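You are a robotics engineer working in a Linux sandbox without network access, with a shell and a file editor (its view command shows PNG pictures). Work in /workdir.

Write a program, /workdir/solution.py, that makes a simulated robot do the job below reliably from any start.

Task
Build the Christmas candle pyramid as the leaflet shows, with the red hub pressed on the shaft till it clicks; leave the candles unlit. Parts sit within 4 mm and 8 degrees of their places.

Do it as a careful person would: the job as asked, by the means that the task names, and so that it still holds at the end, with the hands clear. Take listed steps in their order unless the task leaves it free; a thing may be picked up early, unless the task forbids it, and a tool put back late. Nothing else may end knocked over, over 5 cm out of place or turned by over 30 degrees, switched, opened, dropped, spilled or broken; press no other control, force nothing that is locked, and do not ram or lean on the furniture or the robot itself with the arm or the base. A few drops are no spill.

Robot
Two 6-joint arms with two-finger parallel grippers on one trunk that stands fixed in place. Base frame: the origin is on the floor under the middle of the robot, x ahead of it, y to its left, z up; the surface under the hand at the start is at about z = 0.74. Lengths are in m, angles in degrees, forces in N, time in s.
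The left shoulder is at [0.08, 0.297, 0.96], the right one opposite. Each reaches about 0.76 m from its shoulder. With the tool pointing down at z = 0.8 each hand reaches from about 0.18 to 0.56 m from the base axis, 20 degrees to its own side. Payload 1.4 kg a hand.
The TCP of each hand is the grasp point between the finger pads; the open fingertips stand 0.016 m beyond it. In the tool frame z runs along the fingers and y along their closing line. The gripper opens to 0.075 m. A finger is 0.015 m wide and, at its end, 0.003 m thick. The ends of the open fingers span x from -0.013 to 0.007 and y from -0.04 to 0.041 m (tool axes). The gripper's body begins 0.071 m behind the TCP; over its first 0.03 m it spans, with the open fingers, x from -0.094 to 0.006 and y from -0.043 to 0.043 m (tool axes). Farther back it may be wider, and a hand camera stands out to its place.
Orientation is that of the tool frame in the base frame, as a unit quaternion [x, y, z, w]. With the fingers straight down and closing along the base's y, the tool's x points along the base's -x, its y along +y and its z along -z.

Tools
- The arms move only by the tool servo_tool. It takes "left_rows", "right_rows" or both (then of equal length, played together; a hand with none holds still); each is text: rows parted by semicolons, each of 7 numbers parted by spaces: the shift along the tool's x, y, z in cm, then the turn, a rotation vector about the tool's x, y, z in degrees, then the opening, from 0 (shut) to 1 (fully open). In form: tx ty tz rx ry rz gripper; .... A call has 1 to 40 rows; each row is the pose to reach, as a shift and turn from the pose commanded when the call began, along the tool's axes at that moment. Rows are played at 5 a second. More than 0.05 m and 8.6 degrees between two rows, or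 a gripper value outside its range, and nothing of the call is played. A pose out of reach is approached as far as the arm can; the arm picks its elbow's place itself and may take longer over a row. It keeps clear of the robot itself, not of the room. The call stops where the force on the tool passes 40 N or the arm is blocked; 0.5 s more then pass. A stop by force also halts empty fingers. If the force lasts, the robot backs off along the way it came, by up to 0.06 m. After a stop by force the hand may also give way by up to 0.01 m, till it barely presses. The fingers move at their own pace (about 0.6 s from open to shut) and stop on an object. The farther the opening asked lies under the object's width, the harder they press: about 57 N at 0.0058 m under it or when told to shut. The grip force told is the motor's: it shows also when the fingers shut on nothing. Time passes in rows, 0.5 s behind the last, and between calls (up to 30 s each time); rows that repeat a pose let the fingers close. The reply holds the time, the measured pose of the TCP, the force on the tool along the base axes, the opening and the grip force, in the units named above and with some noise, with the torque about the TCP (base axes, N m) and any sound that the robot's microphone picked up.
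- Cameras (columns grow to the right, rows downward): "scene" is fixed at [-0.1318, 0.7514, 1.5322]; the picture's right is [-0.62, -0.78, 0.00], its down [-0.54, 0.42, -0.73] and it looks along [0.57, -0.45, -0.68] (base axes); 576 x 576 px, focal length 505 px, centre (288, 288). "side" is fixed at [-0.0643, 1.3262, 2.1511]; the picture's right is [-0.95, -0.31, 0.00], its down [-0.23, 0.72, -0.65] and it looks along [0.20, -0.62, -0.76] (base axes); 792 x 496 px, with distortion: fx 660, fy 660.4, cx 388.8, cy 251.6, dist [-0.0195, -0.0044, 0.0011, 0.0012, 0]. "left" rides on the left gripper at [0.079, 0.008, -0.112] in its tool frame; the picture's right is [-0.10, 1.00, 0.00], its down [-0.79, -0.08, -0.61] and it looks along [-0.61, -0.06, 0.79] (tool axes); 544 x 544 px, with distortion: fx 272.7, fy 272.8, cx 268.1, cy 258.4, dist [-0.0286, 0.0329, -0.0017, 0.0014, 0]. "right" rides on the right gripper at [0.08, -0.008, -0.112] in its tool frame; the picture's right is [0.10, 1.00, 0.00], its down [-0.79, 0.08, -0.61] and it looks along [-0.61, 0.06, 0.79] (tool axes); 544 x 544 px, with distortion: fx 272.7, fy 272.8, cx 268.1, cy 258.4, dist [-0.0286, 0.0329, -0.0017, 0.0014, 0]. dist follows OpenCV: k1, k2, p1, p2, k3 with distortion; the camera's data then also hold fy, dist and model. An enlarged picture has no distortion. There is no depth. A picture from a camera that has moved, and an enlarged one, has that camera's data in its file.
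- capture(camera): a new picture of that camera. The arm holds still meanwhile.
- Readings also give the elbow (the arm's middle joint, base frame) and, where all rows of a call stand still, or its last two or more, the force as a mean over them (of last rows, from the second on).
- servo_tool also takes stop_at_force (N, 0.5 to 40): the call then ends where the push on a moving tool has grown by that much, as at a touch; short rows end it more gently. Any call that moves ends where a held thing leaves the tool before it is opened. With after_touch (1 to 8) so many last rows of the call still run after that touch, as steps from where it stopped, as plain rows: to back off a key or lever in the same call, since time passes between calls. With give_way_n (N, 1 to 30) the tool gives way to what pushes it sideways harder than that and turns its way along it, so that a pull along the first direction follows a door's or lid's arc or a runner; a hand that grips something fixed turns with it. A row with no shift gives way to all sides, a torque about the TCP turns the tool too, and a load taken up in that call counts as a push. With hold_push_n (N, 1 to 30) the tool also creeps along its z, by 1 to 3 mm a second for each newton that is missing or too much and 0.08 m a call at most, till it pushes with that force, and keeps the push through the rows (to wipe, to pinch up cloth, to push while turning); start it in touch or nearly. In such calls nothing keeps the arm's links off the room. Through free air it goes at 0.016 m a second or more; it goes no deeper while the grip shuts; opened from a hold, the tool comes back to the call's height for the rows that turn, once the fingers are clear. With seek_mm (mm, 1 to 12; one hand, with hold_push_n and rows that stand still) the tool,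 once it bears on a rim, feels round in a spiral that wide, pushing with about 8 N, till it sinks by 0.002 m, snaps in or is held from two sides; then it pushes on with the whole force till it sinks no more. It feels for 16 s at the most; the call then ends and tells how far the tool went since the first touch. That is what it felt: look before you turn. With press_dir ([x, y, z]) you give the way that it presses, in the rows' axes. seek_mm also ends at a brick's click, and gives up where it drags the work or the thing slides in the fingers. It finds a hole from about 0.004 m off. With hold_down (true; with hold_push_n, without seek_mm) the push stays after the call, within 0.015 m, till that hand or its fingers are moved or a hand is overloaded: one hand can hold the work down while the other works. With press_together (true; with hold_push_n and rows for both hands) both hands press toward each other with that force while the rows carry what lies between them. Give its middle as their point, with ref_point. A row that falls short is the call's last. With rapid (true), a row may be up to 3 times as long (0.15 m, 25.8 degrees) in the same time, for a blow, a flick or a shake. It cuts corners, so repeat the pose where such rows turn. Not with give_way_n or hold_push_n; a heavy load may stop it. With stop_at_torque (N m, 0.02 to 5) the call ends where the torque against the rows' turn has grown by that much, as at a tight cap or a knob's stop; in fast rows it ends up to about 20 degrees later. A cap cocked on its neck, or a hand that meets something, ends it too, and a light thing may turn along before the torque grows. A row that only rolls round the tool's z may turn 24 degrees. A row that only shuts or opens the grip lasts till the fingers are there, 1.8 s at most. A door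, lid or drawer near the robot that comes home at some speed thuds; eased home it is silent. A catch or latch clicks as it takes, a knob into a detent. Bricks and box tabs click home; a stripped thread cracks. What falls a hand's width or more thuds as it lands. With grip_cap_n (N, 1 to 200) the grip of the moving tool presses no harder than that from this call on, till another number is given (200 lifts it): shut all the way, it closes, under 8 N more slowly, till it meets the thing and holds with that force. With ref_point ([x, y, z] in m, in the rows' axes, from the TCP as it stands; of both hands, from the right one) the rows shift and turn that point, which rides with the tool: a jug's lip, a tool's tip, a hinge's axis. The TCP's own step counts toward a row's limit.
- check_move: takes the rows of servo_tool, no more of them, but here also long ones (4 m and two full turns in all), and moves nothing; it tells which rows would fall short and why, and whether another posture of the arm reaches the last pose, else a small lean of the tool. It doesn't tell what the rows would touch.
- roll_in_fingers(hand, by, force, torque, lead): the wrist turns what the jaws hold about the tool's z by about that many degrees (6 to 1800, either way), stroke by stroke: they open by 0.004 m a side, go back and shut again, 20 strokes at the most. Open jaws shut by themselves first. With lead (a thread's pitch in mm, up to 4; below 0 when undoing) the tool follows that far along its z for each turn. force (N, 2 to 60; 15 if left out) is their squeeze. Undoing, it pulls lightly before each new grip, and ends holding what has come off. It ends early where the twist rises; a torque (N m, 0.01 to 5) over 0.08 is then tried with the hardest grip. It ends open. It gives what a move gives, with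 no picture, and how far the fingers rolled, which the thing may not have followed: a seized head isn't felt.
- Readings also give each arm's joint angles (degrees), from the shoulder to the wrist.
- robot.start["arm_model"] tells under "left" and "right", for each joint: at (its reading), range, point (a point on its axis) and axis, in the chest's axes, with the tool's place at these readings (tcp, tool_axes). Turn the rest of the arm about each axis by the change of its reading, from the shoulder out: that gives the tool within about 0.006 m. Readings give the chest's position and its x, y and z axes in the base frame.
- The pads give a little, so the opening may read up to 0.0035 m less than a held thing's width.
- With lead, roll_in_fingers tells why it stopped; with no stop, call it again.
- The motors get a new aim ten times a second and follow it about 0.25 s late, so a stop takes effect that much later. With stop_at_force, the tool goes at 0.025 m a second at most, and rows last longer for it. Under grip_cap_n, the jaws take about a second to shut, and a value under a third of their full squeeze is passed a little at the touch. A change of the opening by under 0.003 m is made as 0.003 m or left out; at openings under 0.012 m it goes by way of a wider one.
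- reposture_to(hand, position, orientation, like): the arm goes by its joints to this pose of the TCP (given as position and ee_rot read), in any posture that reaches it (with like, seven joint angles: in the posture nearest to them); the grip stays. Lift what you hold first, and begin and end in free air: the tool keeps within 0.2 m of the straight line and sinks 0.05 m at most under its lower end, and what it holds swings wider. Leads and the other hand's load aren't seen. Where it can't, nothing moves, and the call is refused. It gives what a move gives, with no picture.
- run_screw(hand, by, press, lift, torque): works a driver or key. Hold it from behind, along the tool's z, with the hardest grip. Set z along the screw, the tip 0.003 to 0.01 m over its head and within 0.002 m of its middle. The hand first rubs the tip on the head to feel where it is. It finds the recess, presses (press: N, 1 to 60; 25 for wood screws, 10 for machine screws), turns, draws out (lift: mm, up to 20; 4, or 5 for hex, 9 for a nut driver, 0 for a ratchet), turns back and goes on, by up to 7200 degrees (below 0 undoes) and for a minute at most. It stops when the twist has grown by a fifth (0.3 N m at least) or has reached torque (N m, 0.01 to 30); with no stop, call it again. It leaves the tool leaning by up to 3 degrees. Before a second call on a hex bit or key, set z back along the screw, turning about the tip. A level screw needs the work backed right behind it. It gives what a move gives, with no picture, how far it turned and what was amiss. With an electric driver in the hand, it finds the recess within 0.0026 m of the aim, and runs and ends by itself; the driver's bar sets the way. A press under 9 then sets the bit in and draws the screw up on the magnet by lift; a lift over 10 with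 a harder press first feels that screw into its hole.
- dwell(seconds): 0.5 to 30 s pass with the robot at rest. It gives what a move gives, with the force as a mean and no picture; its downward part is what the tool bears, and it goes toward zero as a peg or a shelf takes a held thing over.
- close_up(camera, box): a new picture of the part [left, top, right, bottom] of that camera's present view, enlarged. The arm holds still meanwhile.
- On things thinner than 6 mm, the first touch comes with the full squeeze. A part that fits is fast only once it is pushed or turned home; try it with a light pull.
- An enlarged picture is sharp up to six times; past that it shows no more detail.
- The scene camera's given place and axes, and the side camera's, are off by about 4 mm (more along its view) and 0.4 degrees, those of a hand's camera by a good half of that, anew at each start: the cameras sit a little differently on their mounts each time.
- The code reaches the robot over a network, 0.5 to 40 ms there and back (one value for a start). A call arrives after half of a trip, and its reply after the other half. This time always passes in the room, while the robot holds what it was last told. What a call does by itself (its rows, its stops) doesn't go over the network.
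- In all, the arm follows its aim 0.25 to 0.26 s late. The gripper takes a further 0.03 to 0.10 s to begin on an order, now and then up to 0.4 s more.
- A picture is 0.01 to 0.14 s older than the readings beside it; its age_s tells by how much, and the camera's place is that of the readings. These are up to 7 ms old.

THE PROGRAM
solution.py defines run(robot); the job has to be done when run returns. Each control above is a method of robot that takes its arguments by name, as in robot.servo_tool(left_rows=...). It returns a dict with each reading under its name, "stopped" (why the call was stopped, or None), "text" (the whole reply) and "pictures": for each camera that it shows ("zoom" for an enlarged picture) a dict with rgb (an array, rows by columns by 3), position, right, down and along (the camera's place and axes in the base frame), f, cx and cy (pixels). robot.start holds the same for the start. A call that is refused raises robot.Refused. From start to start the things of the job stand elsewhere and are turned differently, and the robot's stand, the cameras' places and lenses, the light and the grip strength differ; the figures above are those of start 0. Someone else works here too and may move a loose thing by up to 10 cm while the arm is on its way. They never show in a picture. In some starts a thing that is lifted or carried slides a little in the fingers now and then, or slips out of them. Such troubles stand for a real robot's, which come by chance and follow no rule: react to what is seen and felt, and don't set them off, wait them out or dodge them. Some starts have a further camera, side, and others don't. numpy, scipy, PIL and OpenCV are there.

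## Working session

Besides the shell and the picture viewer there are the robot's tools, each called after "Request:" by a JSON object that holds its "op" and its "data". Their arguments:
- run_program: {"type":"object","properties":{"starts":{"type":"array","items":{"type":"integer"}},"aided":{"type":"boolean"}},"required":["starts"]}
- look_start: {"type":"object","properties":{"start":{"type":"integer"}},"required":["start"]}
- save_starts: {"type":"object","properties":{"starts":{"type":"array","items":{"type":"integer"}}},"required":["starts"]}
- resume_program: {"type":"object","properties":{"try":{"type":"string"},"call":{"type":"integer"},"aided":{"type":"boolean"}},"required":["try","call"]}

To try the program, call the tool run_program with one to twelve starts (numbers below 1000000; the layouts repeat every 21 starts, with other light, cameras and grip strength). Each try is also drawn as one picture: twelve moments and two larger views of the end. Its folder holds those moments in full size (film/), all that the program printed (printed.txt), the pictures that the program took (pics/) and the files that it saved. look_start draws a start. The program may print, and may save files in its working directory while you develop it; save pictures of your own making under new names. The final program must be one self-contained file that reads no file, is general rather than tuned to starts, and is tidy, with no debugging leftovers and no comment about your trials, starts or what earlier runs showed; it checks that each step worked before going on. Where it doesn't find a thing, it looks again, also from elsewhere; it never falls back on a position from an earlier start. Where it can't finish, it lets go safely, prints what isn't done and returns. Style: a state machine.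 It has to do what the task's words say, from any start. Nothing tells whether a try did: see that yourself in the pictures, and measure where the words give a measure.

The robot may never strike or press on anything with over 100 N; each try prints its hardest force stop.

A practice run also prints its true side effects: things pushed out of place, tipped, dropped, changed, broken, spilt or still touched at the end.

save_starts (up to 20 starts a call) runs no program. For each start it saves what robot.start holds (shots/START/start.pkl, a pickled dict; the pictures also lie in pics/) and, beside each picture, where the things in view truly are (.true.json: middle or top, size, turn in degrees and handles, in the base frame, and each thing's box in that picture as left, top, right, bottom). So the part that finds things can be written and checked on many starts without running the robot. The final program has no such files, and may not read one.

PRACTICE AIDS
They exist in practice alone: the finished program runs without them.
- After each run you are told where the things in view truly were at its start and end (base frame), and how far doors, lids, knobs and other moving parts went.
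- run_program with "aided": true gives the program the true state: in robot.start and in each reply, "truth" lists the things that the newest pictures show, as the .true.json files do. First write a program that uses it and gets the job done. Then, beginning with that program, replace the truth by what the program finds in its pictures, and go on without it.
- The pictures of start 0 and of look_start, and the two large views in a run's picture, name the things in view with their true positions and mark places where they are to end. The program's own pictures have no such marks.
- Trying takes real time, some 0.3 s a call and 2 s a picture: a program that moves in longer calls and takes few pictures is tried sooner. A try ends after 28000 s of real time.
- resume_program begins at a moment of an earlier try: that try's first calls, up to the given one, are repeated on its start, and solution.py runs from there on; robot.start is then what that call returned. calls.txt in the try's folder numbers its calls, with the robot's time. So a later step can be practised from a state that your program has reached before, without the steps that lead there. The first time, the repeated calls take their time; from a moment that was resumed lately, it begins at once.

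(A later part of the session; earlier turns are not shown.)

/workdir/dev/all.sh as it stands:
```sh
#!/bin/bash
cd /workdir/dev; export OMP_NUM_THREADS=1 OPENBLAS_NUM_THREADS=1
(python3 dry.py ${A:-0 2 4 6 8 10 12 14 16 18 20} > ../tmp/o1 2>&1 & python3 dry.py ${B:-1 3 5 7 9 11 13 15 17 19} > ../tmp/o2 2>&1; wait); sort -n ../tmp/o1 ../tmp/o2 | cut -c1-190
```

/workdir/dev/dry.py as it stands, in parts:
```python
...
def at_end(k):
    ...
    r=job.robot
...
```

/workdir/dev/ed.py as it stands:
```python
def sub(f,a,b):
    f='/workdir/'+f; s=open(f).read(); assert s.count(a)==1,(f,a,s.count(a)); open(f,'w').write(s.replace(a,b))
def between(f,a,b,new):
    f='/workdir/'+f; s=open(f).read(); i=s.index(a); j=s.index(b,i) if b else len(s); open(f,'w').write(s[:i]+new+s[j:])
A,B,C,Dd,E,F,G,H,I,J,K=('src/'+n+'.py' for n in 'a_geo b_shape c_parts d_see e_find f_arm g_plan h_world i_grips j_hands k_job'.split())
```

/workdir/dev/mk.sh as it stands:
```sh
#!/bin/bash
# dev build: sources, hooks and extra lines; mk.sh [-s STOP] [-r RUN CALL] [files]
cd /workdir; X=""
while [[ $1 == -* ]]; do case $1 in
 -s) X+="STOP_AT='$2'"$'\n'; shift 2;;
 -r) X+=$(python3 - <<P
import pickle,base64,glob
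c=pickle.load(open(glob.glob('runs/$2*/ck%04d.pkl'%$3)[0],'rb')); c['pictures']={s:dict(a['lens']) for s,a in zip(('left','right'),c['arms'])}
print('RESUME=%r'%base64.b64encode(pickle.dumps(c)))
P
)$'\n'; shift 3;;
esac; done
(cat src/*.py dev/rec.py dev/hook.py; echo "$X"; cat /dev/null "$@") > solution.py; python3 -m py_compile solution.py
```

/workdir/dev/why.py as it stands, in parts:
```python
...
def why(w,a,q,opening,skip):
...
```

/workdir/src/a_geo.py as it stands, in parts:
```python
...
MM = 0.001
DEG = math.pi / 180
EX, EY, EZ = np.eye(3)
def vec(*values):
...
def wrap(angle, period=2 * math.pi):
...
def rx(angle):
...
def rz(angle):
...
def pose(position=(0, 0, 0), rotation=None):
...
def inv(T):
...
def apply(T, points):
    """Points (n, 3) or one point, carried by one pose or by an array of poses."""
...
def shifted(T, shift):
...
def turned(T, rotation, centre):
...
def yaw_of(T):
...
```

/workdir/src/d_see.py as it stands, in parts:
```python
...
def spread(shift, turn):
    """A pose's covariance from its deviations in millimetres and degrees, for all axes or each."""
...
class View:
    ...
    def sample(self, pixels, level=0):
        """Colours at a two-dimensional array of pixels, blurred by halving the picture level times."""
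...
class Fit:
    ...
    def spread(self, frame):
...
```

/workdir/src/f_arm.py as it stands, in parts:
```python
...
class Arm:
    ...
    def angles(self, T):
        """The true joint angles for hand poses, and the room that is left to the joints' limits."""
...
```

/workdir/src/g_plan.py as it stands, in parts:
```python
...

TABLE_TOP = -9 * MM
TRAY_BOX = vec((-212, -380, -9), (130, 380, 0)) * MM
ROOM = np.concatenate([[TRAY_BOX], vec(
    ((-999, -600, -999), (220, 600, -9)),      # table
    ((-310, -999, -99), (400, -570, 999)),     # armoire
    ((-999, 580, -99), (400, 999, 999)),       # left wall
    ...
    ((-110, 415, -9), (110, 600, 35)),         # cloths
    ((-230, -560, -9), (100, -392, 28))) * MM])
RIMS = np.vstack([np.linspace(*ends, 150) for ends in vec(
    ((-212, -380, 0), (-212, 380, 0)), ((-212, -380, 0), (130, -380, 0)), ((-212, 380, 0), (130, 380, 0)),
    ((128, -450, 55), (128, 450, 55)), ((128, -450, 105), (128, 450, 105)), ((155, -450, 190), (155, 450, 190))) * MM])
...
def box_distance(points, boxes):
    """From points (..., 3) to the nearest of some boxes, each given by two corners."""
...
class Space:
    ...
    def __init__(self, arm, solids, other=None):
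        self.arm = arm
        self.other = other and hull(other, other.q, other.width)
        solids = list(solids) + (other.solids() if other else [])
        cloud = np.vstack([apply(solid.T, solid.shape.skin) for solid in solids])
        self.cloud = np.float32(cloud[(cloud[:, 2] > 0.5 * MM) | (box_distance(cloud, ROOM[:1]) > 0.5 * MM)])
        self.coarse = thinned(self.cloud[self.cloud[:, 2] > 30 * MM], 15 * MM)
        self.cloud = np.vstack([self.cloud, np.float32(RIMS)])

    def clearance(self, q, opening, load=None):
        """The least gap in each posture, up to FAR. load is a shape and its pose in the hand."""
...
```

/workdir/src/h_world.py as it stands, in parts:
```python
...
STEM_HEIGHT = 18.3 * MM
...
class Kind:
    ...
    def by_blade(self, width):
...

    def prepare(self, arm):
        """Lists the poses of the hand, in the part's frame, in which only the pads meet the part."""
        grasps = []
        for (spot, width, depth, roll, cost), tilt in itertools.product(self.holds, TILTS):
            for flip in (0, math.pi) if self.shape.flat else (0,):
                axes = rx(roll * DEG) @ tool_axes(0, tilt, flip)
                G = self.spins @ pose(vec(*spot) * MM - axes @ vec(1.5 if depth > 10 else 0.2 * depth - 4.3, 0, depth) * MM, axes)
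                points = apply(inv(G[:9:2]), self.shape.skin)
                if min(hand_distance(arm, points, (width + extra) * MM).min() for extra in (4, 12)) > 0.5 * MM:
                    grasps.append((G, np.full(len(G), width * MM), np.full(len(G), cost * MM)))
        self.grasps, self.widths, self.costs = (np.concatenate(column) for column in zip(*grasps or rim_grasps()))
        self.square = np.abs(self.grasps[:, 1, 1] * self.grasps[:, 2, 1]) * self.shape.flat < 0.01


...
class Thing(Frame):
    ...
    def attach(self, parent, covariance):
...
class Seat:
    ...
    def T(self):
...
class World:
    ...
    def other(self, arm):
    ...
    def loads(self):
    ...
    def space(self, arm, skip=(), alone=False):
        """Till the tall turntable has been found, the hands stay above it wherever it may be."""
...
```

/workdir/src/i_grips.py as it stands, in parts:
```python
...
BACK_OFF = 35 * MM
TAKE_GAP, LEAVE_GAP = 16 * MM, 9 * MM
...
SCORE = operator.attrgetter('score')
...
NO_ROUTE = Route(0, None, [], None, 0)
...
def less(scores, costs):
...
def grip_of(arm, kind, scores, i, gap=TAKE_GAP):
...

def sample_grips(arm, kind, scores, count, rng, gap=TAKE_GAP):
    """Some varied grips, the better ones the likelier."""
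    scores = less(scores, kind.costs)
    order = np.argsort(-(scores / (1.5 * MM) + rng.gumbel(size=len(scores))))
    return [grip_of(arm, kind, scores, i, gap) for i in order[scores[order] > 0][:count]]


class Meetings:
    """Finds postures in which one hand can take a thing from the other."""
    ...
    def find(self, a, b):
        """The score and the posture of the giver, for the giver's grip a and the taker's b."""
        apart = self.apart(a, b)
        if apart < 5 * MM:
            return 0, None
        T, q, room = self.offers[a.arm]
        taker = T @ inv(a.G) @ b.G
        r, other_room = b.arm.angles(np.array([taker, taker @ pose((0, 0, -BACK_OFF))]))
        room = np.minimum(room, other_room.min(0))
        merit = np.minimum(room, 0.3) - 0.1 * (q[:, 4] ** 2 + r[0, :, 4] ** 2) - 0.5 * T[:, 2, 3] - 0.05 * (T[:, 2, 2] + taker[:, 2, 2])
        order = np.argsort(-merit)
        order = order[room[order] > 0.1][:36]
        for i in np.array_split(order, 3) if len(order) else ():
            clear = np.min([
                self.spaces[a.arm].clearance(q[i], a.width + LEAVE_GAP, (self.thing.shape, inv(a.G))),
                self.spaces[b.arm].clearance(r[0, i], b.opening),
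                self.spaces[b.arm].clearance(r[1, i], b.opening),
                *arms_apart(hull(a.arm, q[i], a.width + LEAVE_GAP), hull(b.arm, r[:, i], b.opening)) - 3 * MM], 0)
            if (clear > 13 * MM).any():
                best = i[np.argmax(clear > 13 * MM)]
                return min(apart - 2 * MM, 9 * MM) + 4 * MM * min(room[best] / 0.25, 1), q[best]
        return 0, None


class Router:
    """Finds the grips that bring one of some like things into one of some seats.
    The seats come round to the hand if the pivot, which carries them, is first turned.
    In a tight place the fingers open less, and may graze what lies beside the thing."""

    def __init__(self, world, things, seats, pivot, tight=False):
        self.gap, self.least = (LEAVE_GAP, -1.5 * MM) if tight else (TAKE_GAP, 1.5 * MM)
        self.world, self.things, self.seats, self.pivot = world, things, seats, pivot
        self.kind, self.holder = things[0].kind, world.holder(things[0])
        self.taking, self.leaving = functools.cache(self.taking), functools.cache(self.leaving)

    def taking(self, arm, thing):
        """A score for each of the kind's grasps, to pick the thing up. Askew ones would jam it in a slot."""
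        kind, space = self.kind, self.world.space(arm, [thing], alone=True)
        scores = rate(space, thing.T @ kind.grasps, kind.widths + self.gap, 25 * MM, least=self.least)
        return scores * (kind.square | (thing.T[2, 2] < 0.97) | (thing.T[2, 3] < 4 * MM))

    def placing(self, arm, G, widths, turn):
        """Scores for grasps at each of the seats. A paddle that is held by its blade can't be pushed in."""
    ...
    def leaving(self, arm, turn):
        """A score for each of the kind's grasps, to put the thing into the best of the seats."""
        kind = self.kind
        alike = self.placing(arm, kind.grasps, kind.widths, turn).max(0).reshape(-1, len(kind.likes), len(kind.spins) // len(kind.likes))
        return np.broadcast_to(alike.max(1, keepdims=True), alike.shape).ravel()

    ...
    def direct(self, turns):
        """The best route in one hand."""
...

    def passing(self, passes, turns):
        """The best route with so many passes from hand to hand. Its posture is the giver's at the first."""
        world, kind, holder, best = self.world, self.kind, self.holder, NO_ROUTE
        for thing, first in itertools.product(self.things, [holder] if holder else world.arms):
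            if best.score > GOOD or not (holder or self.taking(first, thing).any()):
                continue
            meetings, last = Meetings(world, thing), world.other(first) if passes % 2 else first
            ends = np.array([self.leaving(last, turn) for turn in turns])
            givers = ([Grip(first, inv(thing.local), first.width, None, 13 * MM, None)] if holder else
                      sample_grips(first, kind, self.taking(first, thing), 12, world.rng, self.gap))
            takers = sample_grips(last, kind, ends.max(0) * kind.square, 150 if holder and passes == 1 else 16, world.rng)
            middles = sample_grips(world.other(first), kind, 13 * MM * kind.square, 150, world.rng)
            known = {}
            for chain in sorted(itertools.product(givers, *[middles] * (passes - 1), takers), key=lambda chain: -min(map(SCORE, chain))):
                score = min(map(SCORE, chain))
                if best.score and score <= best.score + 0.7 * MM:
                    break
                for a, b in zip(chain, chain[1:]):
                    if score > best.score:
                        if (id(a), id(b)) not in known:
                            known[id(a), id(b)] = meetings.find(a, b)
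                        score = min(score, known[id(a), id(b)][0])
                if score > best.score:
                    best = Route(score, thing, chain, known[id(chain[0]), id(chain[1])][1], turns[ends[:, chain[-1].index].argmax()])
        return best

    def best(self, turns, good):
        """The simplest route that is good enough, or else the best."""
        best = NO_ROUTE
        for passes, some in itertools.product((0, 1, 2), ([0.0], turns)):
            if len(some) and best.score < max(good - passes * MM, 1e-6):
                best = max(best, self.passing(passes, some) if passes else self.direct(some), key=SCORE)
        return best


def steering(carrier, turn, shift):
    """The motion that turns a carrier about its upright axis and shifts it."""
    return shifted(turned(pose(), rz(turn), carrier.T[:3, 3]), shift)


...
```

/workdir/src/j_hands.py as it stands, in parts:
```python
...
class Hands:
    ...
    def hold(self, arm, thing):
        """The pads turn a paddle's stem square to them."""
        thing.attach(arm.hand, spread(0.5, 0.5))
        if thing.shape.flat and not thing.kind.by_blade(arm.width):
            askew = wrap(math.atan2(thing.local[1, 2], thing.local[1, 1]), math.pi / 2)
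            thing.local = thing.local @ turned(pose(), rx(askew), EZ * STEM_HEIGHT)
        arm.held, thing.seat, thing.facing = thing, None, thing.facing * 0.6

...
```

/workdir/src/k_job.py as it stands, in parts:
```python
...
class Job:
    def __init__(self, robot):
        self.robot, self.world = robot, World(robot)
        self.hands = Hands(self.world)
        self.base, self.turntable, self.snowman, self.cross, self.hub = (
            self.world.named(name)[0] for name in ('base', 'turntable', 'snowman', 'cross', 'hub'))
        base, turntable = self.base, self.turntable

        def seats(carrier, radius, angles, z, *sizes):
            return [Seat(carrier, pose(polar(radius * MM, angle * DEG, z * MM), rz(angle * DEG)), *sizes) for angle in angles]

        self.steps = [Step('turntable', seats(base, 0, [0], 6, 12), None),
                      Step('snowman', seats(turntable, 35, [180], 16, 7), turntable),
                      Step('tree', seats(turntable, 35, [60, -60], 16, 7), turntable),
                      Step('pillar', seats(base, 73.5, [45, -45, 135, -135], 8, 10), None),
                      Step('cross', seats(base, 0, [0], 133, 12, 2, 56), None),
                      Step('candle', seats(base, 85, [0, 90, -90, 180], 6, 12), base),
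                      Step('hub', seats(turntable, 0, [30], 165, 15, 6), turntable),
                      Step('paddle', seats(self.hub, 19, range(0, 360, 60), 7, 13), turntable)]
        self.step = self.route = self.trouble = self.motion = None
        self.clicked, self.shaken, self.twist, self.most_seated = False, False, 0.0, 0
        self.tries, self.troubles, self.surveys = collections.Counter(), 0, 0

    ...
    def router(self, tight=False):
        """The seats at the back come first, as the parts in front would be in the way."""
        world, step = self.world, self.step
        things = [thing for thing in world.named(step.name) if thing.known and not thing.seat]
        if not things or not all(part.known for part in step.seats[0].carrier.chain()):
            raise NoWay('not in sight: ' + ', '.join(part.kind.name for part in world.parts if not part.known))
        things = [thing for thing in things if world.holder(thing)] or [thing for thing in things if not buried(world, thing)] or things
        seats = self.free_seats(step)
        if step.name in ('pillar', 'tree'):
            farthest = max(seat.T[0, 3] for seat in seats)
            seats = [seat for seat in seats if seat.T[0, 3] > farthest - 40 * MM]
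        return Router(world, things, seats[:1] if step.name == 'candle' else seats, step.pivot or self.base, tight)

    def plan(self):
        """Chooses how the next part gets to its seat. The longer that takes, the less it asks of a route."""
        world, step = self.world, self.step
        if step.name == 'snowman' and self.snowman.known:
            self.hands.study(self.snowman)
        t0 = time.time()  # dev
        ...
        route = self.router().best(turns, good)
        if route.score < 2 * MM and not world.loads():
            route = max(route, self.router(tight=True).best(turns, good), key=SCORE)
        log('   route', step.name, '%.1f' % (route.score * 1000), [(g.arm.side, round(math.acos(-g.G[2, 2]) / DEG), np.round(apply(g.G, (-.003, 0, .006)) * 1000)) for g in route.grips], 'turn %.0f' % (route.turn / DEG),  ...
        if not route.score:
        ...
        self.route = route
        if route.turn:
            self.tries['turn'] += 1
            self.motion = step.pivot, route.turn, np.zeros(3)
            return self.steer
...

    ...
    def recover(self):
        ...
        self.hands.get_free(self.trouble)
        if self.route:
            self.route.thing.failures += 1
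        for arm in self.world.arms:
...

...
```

```bash
cd /workdir/dev && export OMP_NUM_THREADS=1 OPENBLAS_NUM_THREADS=1 && tail -22 ../tmp/dry16.txt | cut -c1-200; cat > t1.py <<'P'
from why import *
job=at_end(16); w=job.world; R=job.router(); k=R.kind
print([ (a.side,bool(a.held),a.width) for a in w.arms], 'base',job.base.T[:3,3]*1000, yaw_of(job.turntable.local)/DEG)
for t in R.things: print(t.T[:3,3]*1000,[ '%.1f'%(R.taking(a,t).max()*1e3) for a in w.arms] if not R.holder else inv(t.local))
for turn in range(-165,180,30):
    print(turn,['%.1f %d'%(R.leaving(a,turn*DEG).max()*1e3,(R.leaving(a,turn*DEG)>0).sum()) for a in w.arms])
P
python3 t1.py
```

```text
   lag [0.02 0.02 0.  ] [ 0.1 -0.3  0.2]
   moved [0. 0. 0.] [ 0. -0. 15.]
   route paddle 7.3 [('left', 48, array([32., -0., 25.])), ('right', 150, array([ 7.,  0., 12.])), ('left', 45, array([33.,  0., 25.]))] turn 15 17.6s
   stroke turntable hub right lean 42 at [-7.88  0.   36.02] 15 [0. 0. 0.] share 1.00 13.0
   lag [-0.12 -0.06 -0.  ] [ 0.1 -0.3  0.2]
   lag [-0.12 -0.06 -0.  ] [ 0.1 -0.3  0.2]
   lag [-0.12 -0.06 -0.  ] [ 0.1 -0.3  0.2]
   moved [0. 0. 0.] [ 0. -0. 15.]
   route paddle 7.8 [('left', 48, array([32., -0., 25.])), ('right', 135, array([ 8.,  0., 12.])), ('left', 30, array([36.,  0., 19.]))] turn -15 17.4s
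   stroke turntable hub right lean 48 at [-8.36  0.   35.16] -15 [0. 0. 0.] share 1.00 12.7
   lag [0.02 0.02 0.  ] [ 0.1 -0.3  0.2]
   lag [0.02 0.02 0.  ] [ 0.1 -0.3  0.2]
   lag [0.02 0.02 0.  ] [ 0.1 -0.3  0.2]
   moved [0. 0. 0.] [ -0.   0. -15.]
   route paddle 7.8 [('left', 48, array([32., -0., 25.])), ('right', 135, array([ 8.,  0., 12.])), ('left', 30, array([36.,  0., 19.]))] turn 15 17.2s
   stroke turntable hub right lean 42 at [-7.88  0.   36.02] 15 [0. 0. 0.] share 1.00 13.0
   lag [-0.12 -0.06 -0.  ] [ 0.1 -0.3  0.2]
   lag [-0.12 -0.06 -0.  ] [ 0.1 -0.3  0.2]
   lag [-0.12 -0.06 -0.  ] [ 0.1 -0.3  0.2]
   moved [0. 0. 0.] [ 0. -0. 15.]
   route paddle 0.0 [] turn 0 16.7s
!! NoWay('no grip brings the paddle to its place') plan < dry
[('left', True, np.float64(0.0125)), ('right', False, np.float64(0.027))] base [0.14 0.04 0.  ] 5.000524292653986
[-377.39  370.7   266.34] [[-0.67  0.    0.74  0.03]
 [ 0.    1.   -0.   -0.  ]
 [-0.74 -0.   -0.67  0.03]
 [ 0.    0.    0.    1.  ]]
-165 ['8.6 242', '8.6 264']
-135 ['9.1 214', '9.1 254']
-105 ['9.7 173', '9.7 258']
-75 ['9.5 115', '10.1 219']
-45 ['10.6 134', '10.7 193']
-15 ['11.2 172', '10.6 105']
15 ['11.2 185', '11.2 112']
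45 ['10.7 228', '10.7 165']
75 ['10.2 254', '10.2 187']
105 ['9.6 251', '9.6 224']
135 ['9.1 251', '9.1 252']
165 ['8.6 258', '8.6 246']
```

```bash
cd /workdir/dev && export OMP_NUM_THREADS=1 OPENBLAS_NUM_THREADS=1 && grep -E "route|put " ../tmp/dry16.txt | grep -A30 -m1 "route hub" | cut -c1-200; cat > t1.py <<'P'
from why import *
job=at_end(16); w=job.world; R=job.router(); k=R.kind; a=R.holder; G=inv(a.held.local)
print([yaw_of(s.T)/DEG for s in R.seats])
s=R.seats[0]; l0=job.turntable.local
for turn in range(-180,180,15):
    job.turntable.local=l0@pose(rotation=rz(turn*DEG)); T=s.T@G
    q,room=a.angles(np.array([T,T@pose((0,0,-BACK_OFF)),shifted(T,EZ*.028)]))
    if room.min()>-.1: print('%.0f'%(yaw_of(s.T)/DEG),room,w.space(a,alone=True).clearance(q,a.width+LEAVE_GAP)*1000,[why(w,a,x,a.width+LEAVE_GAP,[a.held]) for x in q], apply(inv(T@a.camera.local),s.T[:3,3]))
P
python3 t1.py
```

```text
   route hub 12.5 [('right', 42, array([-1., -1., 34.]))] turn 0 0.2s
   route hub 13.0 [] turn 0 0.0s
   put right lean 42 [  0.11  -0.02 170.95] 13.0
   route paddle 7.3 [('left', 45, array([20.,  0., 25.]))] turn 0 1.3s
   route paddle 11.5 [] turn 0 0.0s
   put left lean 45 [-18.85  -1.67 177.9 ] 11.4
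   route paddle 7.3 [('left', 50, array([32., -2., 25.]))] turn 0 1.1s
   route paddle 7.3 [('left', 48, array([32., -0., 25.])), ('right', 150, array([ 7.,  0., 12.])), ('left', 45, array([33.,  0., 25.]))] turn 15 15.1s
   route paddle 7.3 [('left', 48, array([32., -0., 25.])), ('right', 150, array([ 7.,  0., 12.])), ('left', 45, array([33.,  0., 25.]))] turn 15 17.6s
   route paddle 7.8 [('left', 48, array([32., -0., 25.])), ('right', 135, array([ 8.,  0., 12.])), ('left', 30, array([36.,  0., 19.]))] turn -15 17.4s
   route paddle 7.8 [('left', 48, array([32., -0., 25.])), ('right', 135, array([ 8.,  0., 12.])), ('left', 30, array([36.,  0., 19.]))] turn 15 17.2s
   route paddle 0.0 [] turn 0 16.7s
[34.922723045593884, 94.92272304559387, 154.92272304559387, -85.07727695440616, -25.077276954406116]
-25 [ 0.08  0.29 -0.09] [ 2.   16.66 17.  ] [{'paddle': 2.0}, {}, {}] [-0.01 -0.03  0.11]
```

```bash
cd /workdir/dev && export OMP_NUM_THREADS=1 OPENBLAS_NUM_THREADS=1 && python3 - <<'P'
from ed import *
sub(H,"""    def prepare(self, arm):""","""    def squared(self, G, width):
        \"\"\"What becomes of grasps once the pads have turned a paddle's stem square to them.\"\"\"
        askew = wrap(np.arctan2(G[..., 2, 1], G[..., 1, 1]), math.pi / 2) * (self.shape.flat & ~self.by_blade(width))
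        return turned(G, rx(-askew), EZ * STEM_HEIGHT)

    def prepare(self, arm):""")
between(J,'''        """The pads turn a paddle's''',"        arm.held, thing.seat, thing.facing","""        thing.attach(arm.hand, spread(0.5, 0.5))
        thing.local = inv(thing.kind.squared(inv(thing.local), arm.width))
""")
sub(I,"""        alike = self.placing(arm, kind.grasps, kind.widths, turn).max(0).reshape(-1, len(kind.likes), len(kind.spins) // len(kind.likes))
""","""        scores = self.placing(arm, kind.squared(kind.grasps, kind.widths), kind.widths, turn).max(0)
        alike = scores.reshape(-1, len(kind.likes), len(kind.spins) // len(kind.likes))
""")
sub(I,"""        apart = self.apart(a, b)
""","""        a = a._replace(G=self.thing.kind.squared(a.G, a.width))
        apart = self.apart(a, b)
""")
sub(K,"        if route.turn:\n","        if route.turn and not (route.grips and world.loads()):\n")
P
cd ..; dev/mk.sh && A="16 0 2 4 10" B="1 5 7 9 11" dev/all.sh 2>&1 | grep -E "^[0-9]+ kit"
```

```text
0 kit 502 212 seated 20 over 3 steer 11 calls 523 pics 672 222s None 
1 kit 460 11 seated 20 over 5 steer 8 calls 519 pics 668 192s None 
2 kit 516 59 seated 20 over 0 steer 7 calls 469 pics 622 72s None 
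4 kit 566 61 seated 20 over 0 steer 10 calls 492 pics 644 64s None 
5 kit 508 48 seated 20 over 0 steer 7 calls 465 pics 618 70s None 
7 kit 522 155 seated 20 over 0 steer 6 calls 465 pics 618 75s None 
9 kit 526 58 seated 20 over 2 steer 4 calls 464 pics 622 66s None 
10 kit 506 71 seated 19 over 3 steer 5 calls 466 pics 617 96s paddle !! NoWay('no grip brings the paddle to its place') plan < dry
11 kit 512 159 seated 20 over 1 steer 6 calls 468 pics 624 83s None 
16 kit 571 5 seated 20 over 3 steer 8 calls 503 pics 652 114s None 
```

```bash
cd /workdir/dev && export OMP_NUM_THREADS=1 OPENBLAS_NUM_THREADS=1; for k in 10 0 1; do echo "-- $k"; grep -E "route|!!" ../tmp/dry$k.txt | grep -A40 -m1 "route paddle" | cut -c1-190; done
```

```text
-- 10
   route paddle 11.0 [('left', 42, array([33.,  0., 25.]))] turn 0 2.4s
   route paddle 13.0 [] turn 0 0.0s
   route paddle 10.4 [('left', 42, array([33.,  0., 25.]))] turn 0 2.0s
   route paddle 12.3 [] turn 0 0.0s
   route paddle 8.8 [('left', 54, array([32.,  0., 25.]))] turn 0 1.4s
   route paddle 10.6 [] turn 0 0.0s
   route paddle 4.6 [('left', 33, array([19., -2., 25.]))] turn 0 0.9s
   route paddle 10.8 [] turn 0 0.0s
   route paddle 7.8 [('left', 90, array([38., -5., 18.])), ('right', 90, array([ 3.,  0., 14.])), ('left', 30, array([32.,  0., 25.]))] turn 0 10.2s
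   route paddle 10.0 [('left', 90, array([37., -5., 19.])), ('right', 180, array([ 3.,  0., 13.])), ('left', 45, array([33.,  0., 25.]))] turn 0 4.6s
   route paddle 10.0 [('right', 180, array([ 3.,  0., 13.])), ('left', 45, array([33.,  0., 25.]))] turn 0 0.3s
   route paddle 12.0 [] turn 0 0.0s
   route paddle 3.7 [('left', 75, array([15., -4., 19.])), ('right', 60, array([35.,  0., 25.]))] turn -15 5.0s
   route paddle 3.7 [('left', 75, array([15., -4., 19.])), ('right', 60, array([35.,  0., 25.]))] turn 15 5.8s
   route paddle 4.9 [('left', 75, array([23., -6., 20.])), ('right', 60, array([ 1.,  0., 17.])), ('left', 30, array([36.,  0., 19.]))] turn -15 8.7s
   route paddle 3.7 [('left', 75, array([15., -4., 19.])), ('right', 60, array([35.,  0., 25.]))] turn 0 3.0s
   route paddle 0.0 [] turn 0 5.7s
!! NoWay('no grip brings the paddle to its place') plan < dry
-- 0
   route paddle 10.9 [('left', 36, array([34.,  0., 25.]))] turn 0 1.7s
   route paddle 12.7 [] turn 0 0.0s
   route paddle 10.7 [('left', 36, array([34.,  0., 25.]))] turn 0 1.3s
   route paddle 12.7 [] turn 0 0.0s
   route paddle 8.8 [('left', 36, array([34.,  0., 25.]))] turn -15 10.6s
   route paddle 10.4 [('left', 36, array([34.,  0., 25.]))] turn 0 1.3s
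   route paddle 12.3 [] turn 0 0.0s
   route paddle 8.2 [('left', 30, array([34.,  0., 25.]))] turn 60 9.0s
   route paddle 9.9 [('left', 42, array([33.,  0., 25.]))] turn 0 1.0s
   route paddle 12.3 [] turn 0 0.0s
   route paddle 2.6 [('left', 31, array([74., -3., 23.])), ('right', 90, array([36.,  1., 18.]))] turn -15 21.1s
   route paddle 2.7 [('left', 33, array([73., -3., 23.])), ('right', 90, array([36.,  1., 18.]))] turn 15 28.1s
   route paddle 2.7 [('left', 33, array([73., -3., 23.])), ('right', 90, array([36.,  1., 18.]))] turn -15 25.6s
   route paddle 2.7 [('left', 33, array([73., -3., 23.])), ('right', 90, array([36.,  1., 18.]))] turn 0 20.6s
   route paddle 8.0 [('left', 33, array([73., -3., 23.])), ('right', 90, array([36.,  1., 18.]))] turn 0 0.4s
   route paddle 9.0 [] turn 0 0.0s
   route paddle 2.3 [('left', 90, array([22., -1., 18.])), ('right', 90, array([46.,  7., 18.])), ('left', 30, array([21.,  0., 25.]))] turn 75 15.4s
   route paddle 2.1 [('left', 90, array([22., -1., 18.])), ('right', 90, array([46.,  7., 18.])), ('left', 42, array([20.,  0., 25.]))] turn 30 13.7s
   route paddle 1.6 [('left', 41, array([74., -4., 22.])), ('right', 165, array([ 2.,  0., 15.])), ('left', 36, array([35.,  0., 19.]))] turn 0 14.6s
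   route paddle 10.0 [('left', 41, array([74., -4., 22.])), ('right', 135, array([ 8.,  0., 12.])), ('left', 42, array([33.,  0., 25.]))] turn 0 7.6s
   route paddle 10.4 [('right', 135, array([ 8.,  0., 12.])), ('left', 42, array([33.,  0., 25.]))] turn 0 0.4s
   route paddle 12.8 [] turn 0 0.0s
-- 1
   route paddle 10.9 [('left', 42, array([33.,  0., 25.]))] turn 0 2.6s
   route paddle 12.9 [] turn 0 0.0s
   route paddle 10.5 [('left', 42, array([33.,  0., 25.]))] turn 0 2.4s
   route paddle 12.5 [] turn 0 0.0s
   route paddle 8.7 [('left', 42, array([33.,  0., 25.]))] turn -45 23.7s
   route paddle 10.7 [('left', 42, array([33.,  0., 25.]))] turn 0 1.9s
   route paddle 12.7 [] turn 0 0.0s
   route paddle 2.8 [('left', 104, array([52., -4., 17.])), ('right', 30, array([19.,  0., 25.]))] turn 0 22.2s
   route paddle 9.5 [('left', 90, array([52., -4., 18.])), ('right', 30, array([19.,  0., 25.]))] turn 0 0.9s
   route paddle 10.5 [] turn 0 0.0s
   route paddle 9.6 [('left', 6, array([37.,  0., 24.])), ('right', 120, array([ 1.,  0., 20.])), ('left', 30, array([32.,  0., 25.]))] turn 0 21.3s
   route paddle 10.0 [('left', 6, array([37., -0., 24.])), ('right', 120, array([ 1.,  0., 20.])), ('left', 30, array([36.,  0., 19.]))] turn 0 5.8s
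   route paddle 11.8 [('right', 120, array([ 1., -0., 20.])), ('left', 30, array([36.,  0., 19.]))] turn 0 0.4s
   route paddle 12.8 [] turn 0 0.0s
   route paddle 8.8 [('left', 6, array([37.,  0., 24.])), ('right', 135, array([ 1.,  0., 18.])), ('left', 36, array([35.,  0., 19.]))] turn -60 19.4s
   route paddle 0.9 [('left', 15, array([22.,  0., 19.]))] turn -150 27.6s
   route paddle 8.9 [('left', 0, array([38.,  0., 23.])), ('right', 150, array([ 7.,  0., 12.])), ('left', 45, array([33.,  0., 25.]))] turn 0 8.0s
   route paddle 9.9 [('left', 0, array([37.,  0., 23.])), ('right', 135, array([ 8.,  0., 12.])), ('left', 45, array([33.,  0., 25.]))] turn 0 3.4s
   route paddle 9.9 [('right', 135, array([ 8.,  0., 12.])), ('left', 45, array([33.,  0., 25.]))] turn 0 0.3s
   route paddle 11.9 [] turn 0 0.0s
```

```bash
cd /workdir/dev && export OMP_NUM_THREADS=1 OPENBLAS_NUM_THREADS=1 && python3 - <<'P'
from ed import *
sub(G,"""TABLE_TOP = -9 * MM
TRAY_BOX = vec((-212, -380, -9), (130, 380, 0)) * MM
ROOM = np.concatenate([[TRAY_BOX], vec(
    ((-999, -600, -999), (220, 600, -9)),      # table
""","""ROOM = vec(
    ((-212, -380, -99), (130, 380, -1.5)),     # tray, which a fingertip may just touch
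    ((-999, -600, -999), (220, 600, -10.5)),   # table, likewise
""")
sub(G,"((-230, -560, -9), (100, -392, 28))) * MM])","((-230, -560, -9), (100, -392, 28))) * MM")
sub(G,"((-212, -380, 0), (-212, 380, 0)), ((-212, -380, 0), (130, -380, 0)), ((-212, 380, 0), (130, 380, 0)),","((-212, -380, -1), (-212, 380, -1)), ((-212, -380, -1), (130, -380, -1)), ((-212, 380, -1), (130, 380, -1)),")
sub(G,"(box_distance(cloud, ROOM[:1]) > 0.5 * MM)","(box_distance(cloud, ROOM[:1]) > 2 * MM)")
sub(I,'''def sample_grips(arm, kind, scores, count, rng, gap=TAKE_GAP):
    """Some varied grips, the better ones the likelier."""
    scores = less(scores, kind.costs)
    order = np.argsort(-(scores / (1.5 * MM) + rng.gumbel(size=len(scores))))
    return [grip_of(arm, kind, scores, i, gap) for i in order[scores[order] > 0][:count]]


''','')
sub(I,'''    In a tight place the fingers open less, and may graze what lies beside the thing."""

    def __init__(self, world, things, seats, pivot, tight=False):
        self.gap, self.least = (LEAVE_GAP, -1.5 * MM) if tight else (TAKE_GAP, 1.5 * MM)
''','''    In a tight place the fingers open less, and may graze what lies beside the thing."""

    def __init__(self, world, things, seats, pivot, earlier, tight=False):
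        self.gap, self.least = (LEAVE_GAP, -1.5 * MM) if tight else (TAKE_GAP, 1.5 * MM)
        self.earlier = [grip.index for grip in earlier.grips if grip.index is not None]
''')
sub(I,'''    def passing(self, passes, turns):''','''    def sample(self, arm, scores, count, gap=TAKE_GAP):
        """The grips of the earlier route and some varied others, the better ones the likelier."""
        scores = less(scores, self.kind.costs)
        lots = scores / (1.5 * MM) + self.world.rng.gumbel(size=len(scores)) + 99 * np.isin(np.arange(len(scores)), self.earlier)
        order = np.argsort(-lots)
        return [grip_of(arm, self.kind, scores, i, gap) for i in order[scores[order] > 0][:count]]

    def passing(self, passes, turns):''')
sub(I,"sample_grips(first, kind, self.taking(first, thing), 12, world.rng, self.gap))","self.sample(first, self.taking(first, thing), 12, self.gap))")
sub(I,"sample_grips(last, kind, ends.max(0) * kind.square, 150 if holder and passes == 1 else 16, world.rng)","self.sample(last, ends.max(0) * kind.square, (300 if passes == 1 else 30) if holder else 16)")
sub(I,"sample_grips(world.other(first), kind, 13 * MM * kind.square, 150, world.rng)","self.sample(world.other(first), 13 * MM * kind.square, 150)")
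between(I,"    def best(self, turns, good):","def steering",'''    def best(self, turns, good):
        """The simplest route that is good enough, or else the best, unless a simpler one is about as good."""
        best = NO_ROUTE
        for passes, some in itertools.product((0, 1, 2), ([0.0], [0.0] + turns)[:1 + bool(turns)]):
            if best.score < max(good - passes * MM, 1e-6):
                route = self.passing(passes, some) if passes else self.direct(some)
                best = route if route.score > 1.25 * best.score else best
        return best


''')
sub(K,"step.pivot or self.base, tight)","step.pivot or self.base, self.route, tight)")
sub(K,"self.step = self.route = self.trouble = self.motion = None","self.step, self.route, self.trouble, self.motion = None, NO_ROUTE, None, None")
sub(K,"        if self.route:\n","        if self.route.thing:\n")
sub(K,"""        if route.score < 2 * MM and not world.loads():
            route = max(route, self.router(tight=True).best(turns, good), key=SCORE)
""","""        if route.score < 3 * MM and not world.loads():
            tight = self.router(tight=True).best(turns, good)
            route = tight if tight.score > 1.4 * route.score else route
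""")
P
grep -n "TABLE_TOP\|TRAY_BOX" ../src/*.py *.py | head; cd ..; dev/mk.sh && A="10 0 13 8" B="1 16 12 15" dev/all.sh 2>&1 | grep -E "^[0-9]+ kit"
```

```text
0 kit 502 212 seated 20 over 3 steer 5 calls 482 pics 636 93s None 
1 kit 460 11 seated 20 over 5 steer 5 calls 494 pics 648 139s None 
8 kit 556 6 seated 20 over 2 steer 20 calls 580 pics 716 168s None 
10 kit 506 71 seated 20 over 5 steer 7 calls 511 pics 664 144s None 
12 kit 513 166 seated 20 over 4 steer 3 calls 471 pics 630 70s None 
13 kit 566 126 seated 20 over 3 steer 4 calls 474 pics 630 76s None 
15 kit 528 115 seated 20 over 3 steer 6 calls 487 pics 644 77s None 
16 kit 571 5 seated 20 over 5 steer 6 calls 505 pics 656 124s None 
```

```bash
cd /workdir && ls && ls runs | tail -15 && wc -l src/* solution.py && grep -c steer tmp/dry8.txt && tail -5 tmp/dry8.txt
```

```text
__pycache__
dev
pics
runs
shots
solution.py
src
start0
tmp
031_start7
031_start9
032_start0
033_start0
033_start1
033_start10
033_start12
033_start13
033_start19
033_start2
033_start3
033_start4
033_start5
033_start7
033_start9
   186 src/a_geo.py
   213 src/b_shape.py
   117 src/c_parts.py
   319 src/d_see.py
   279 src/e_find.py
   263 src/f_arm.py
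   156 src/g_plan.py
   389 src/h_world.py
   270 src/i_grips.py
   368 src/j_hands.py
   293 src/k_job.py
  2942 solution.py
  5795 total
0
```

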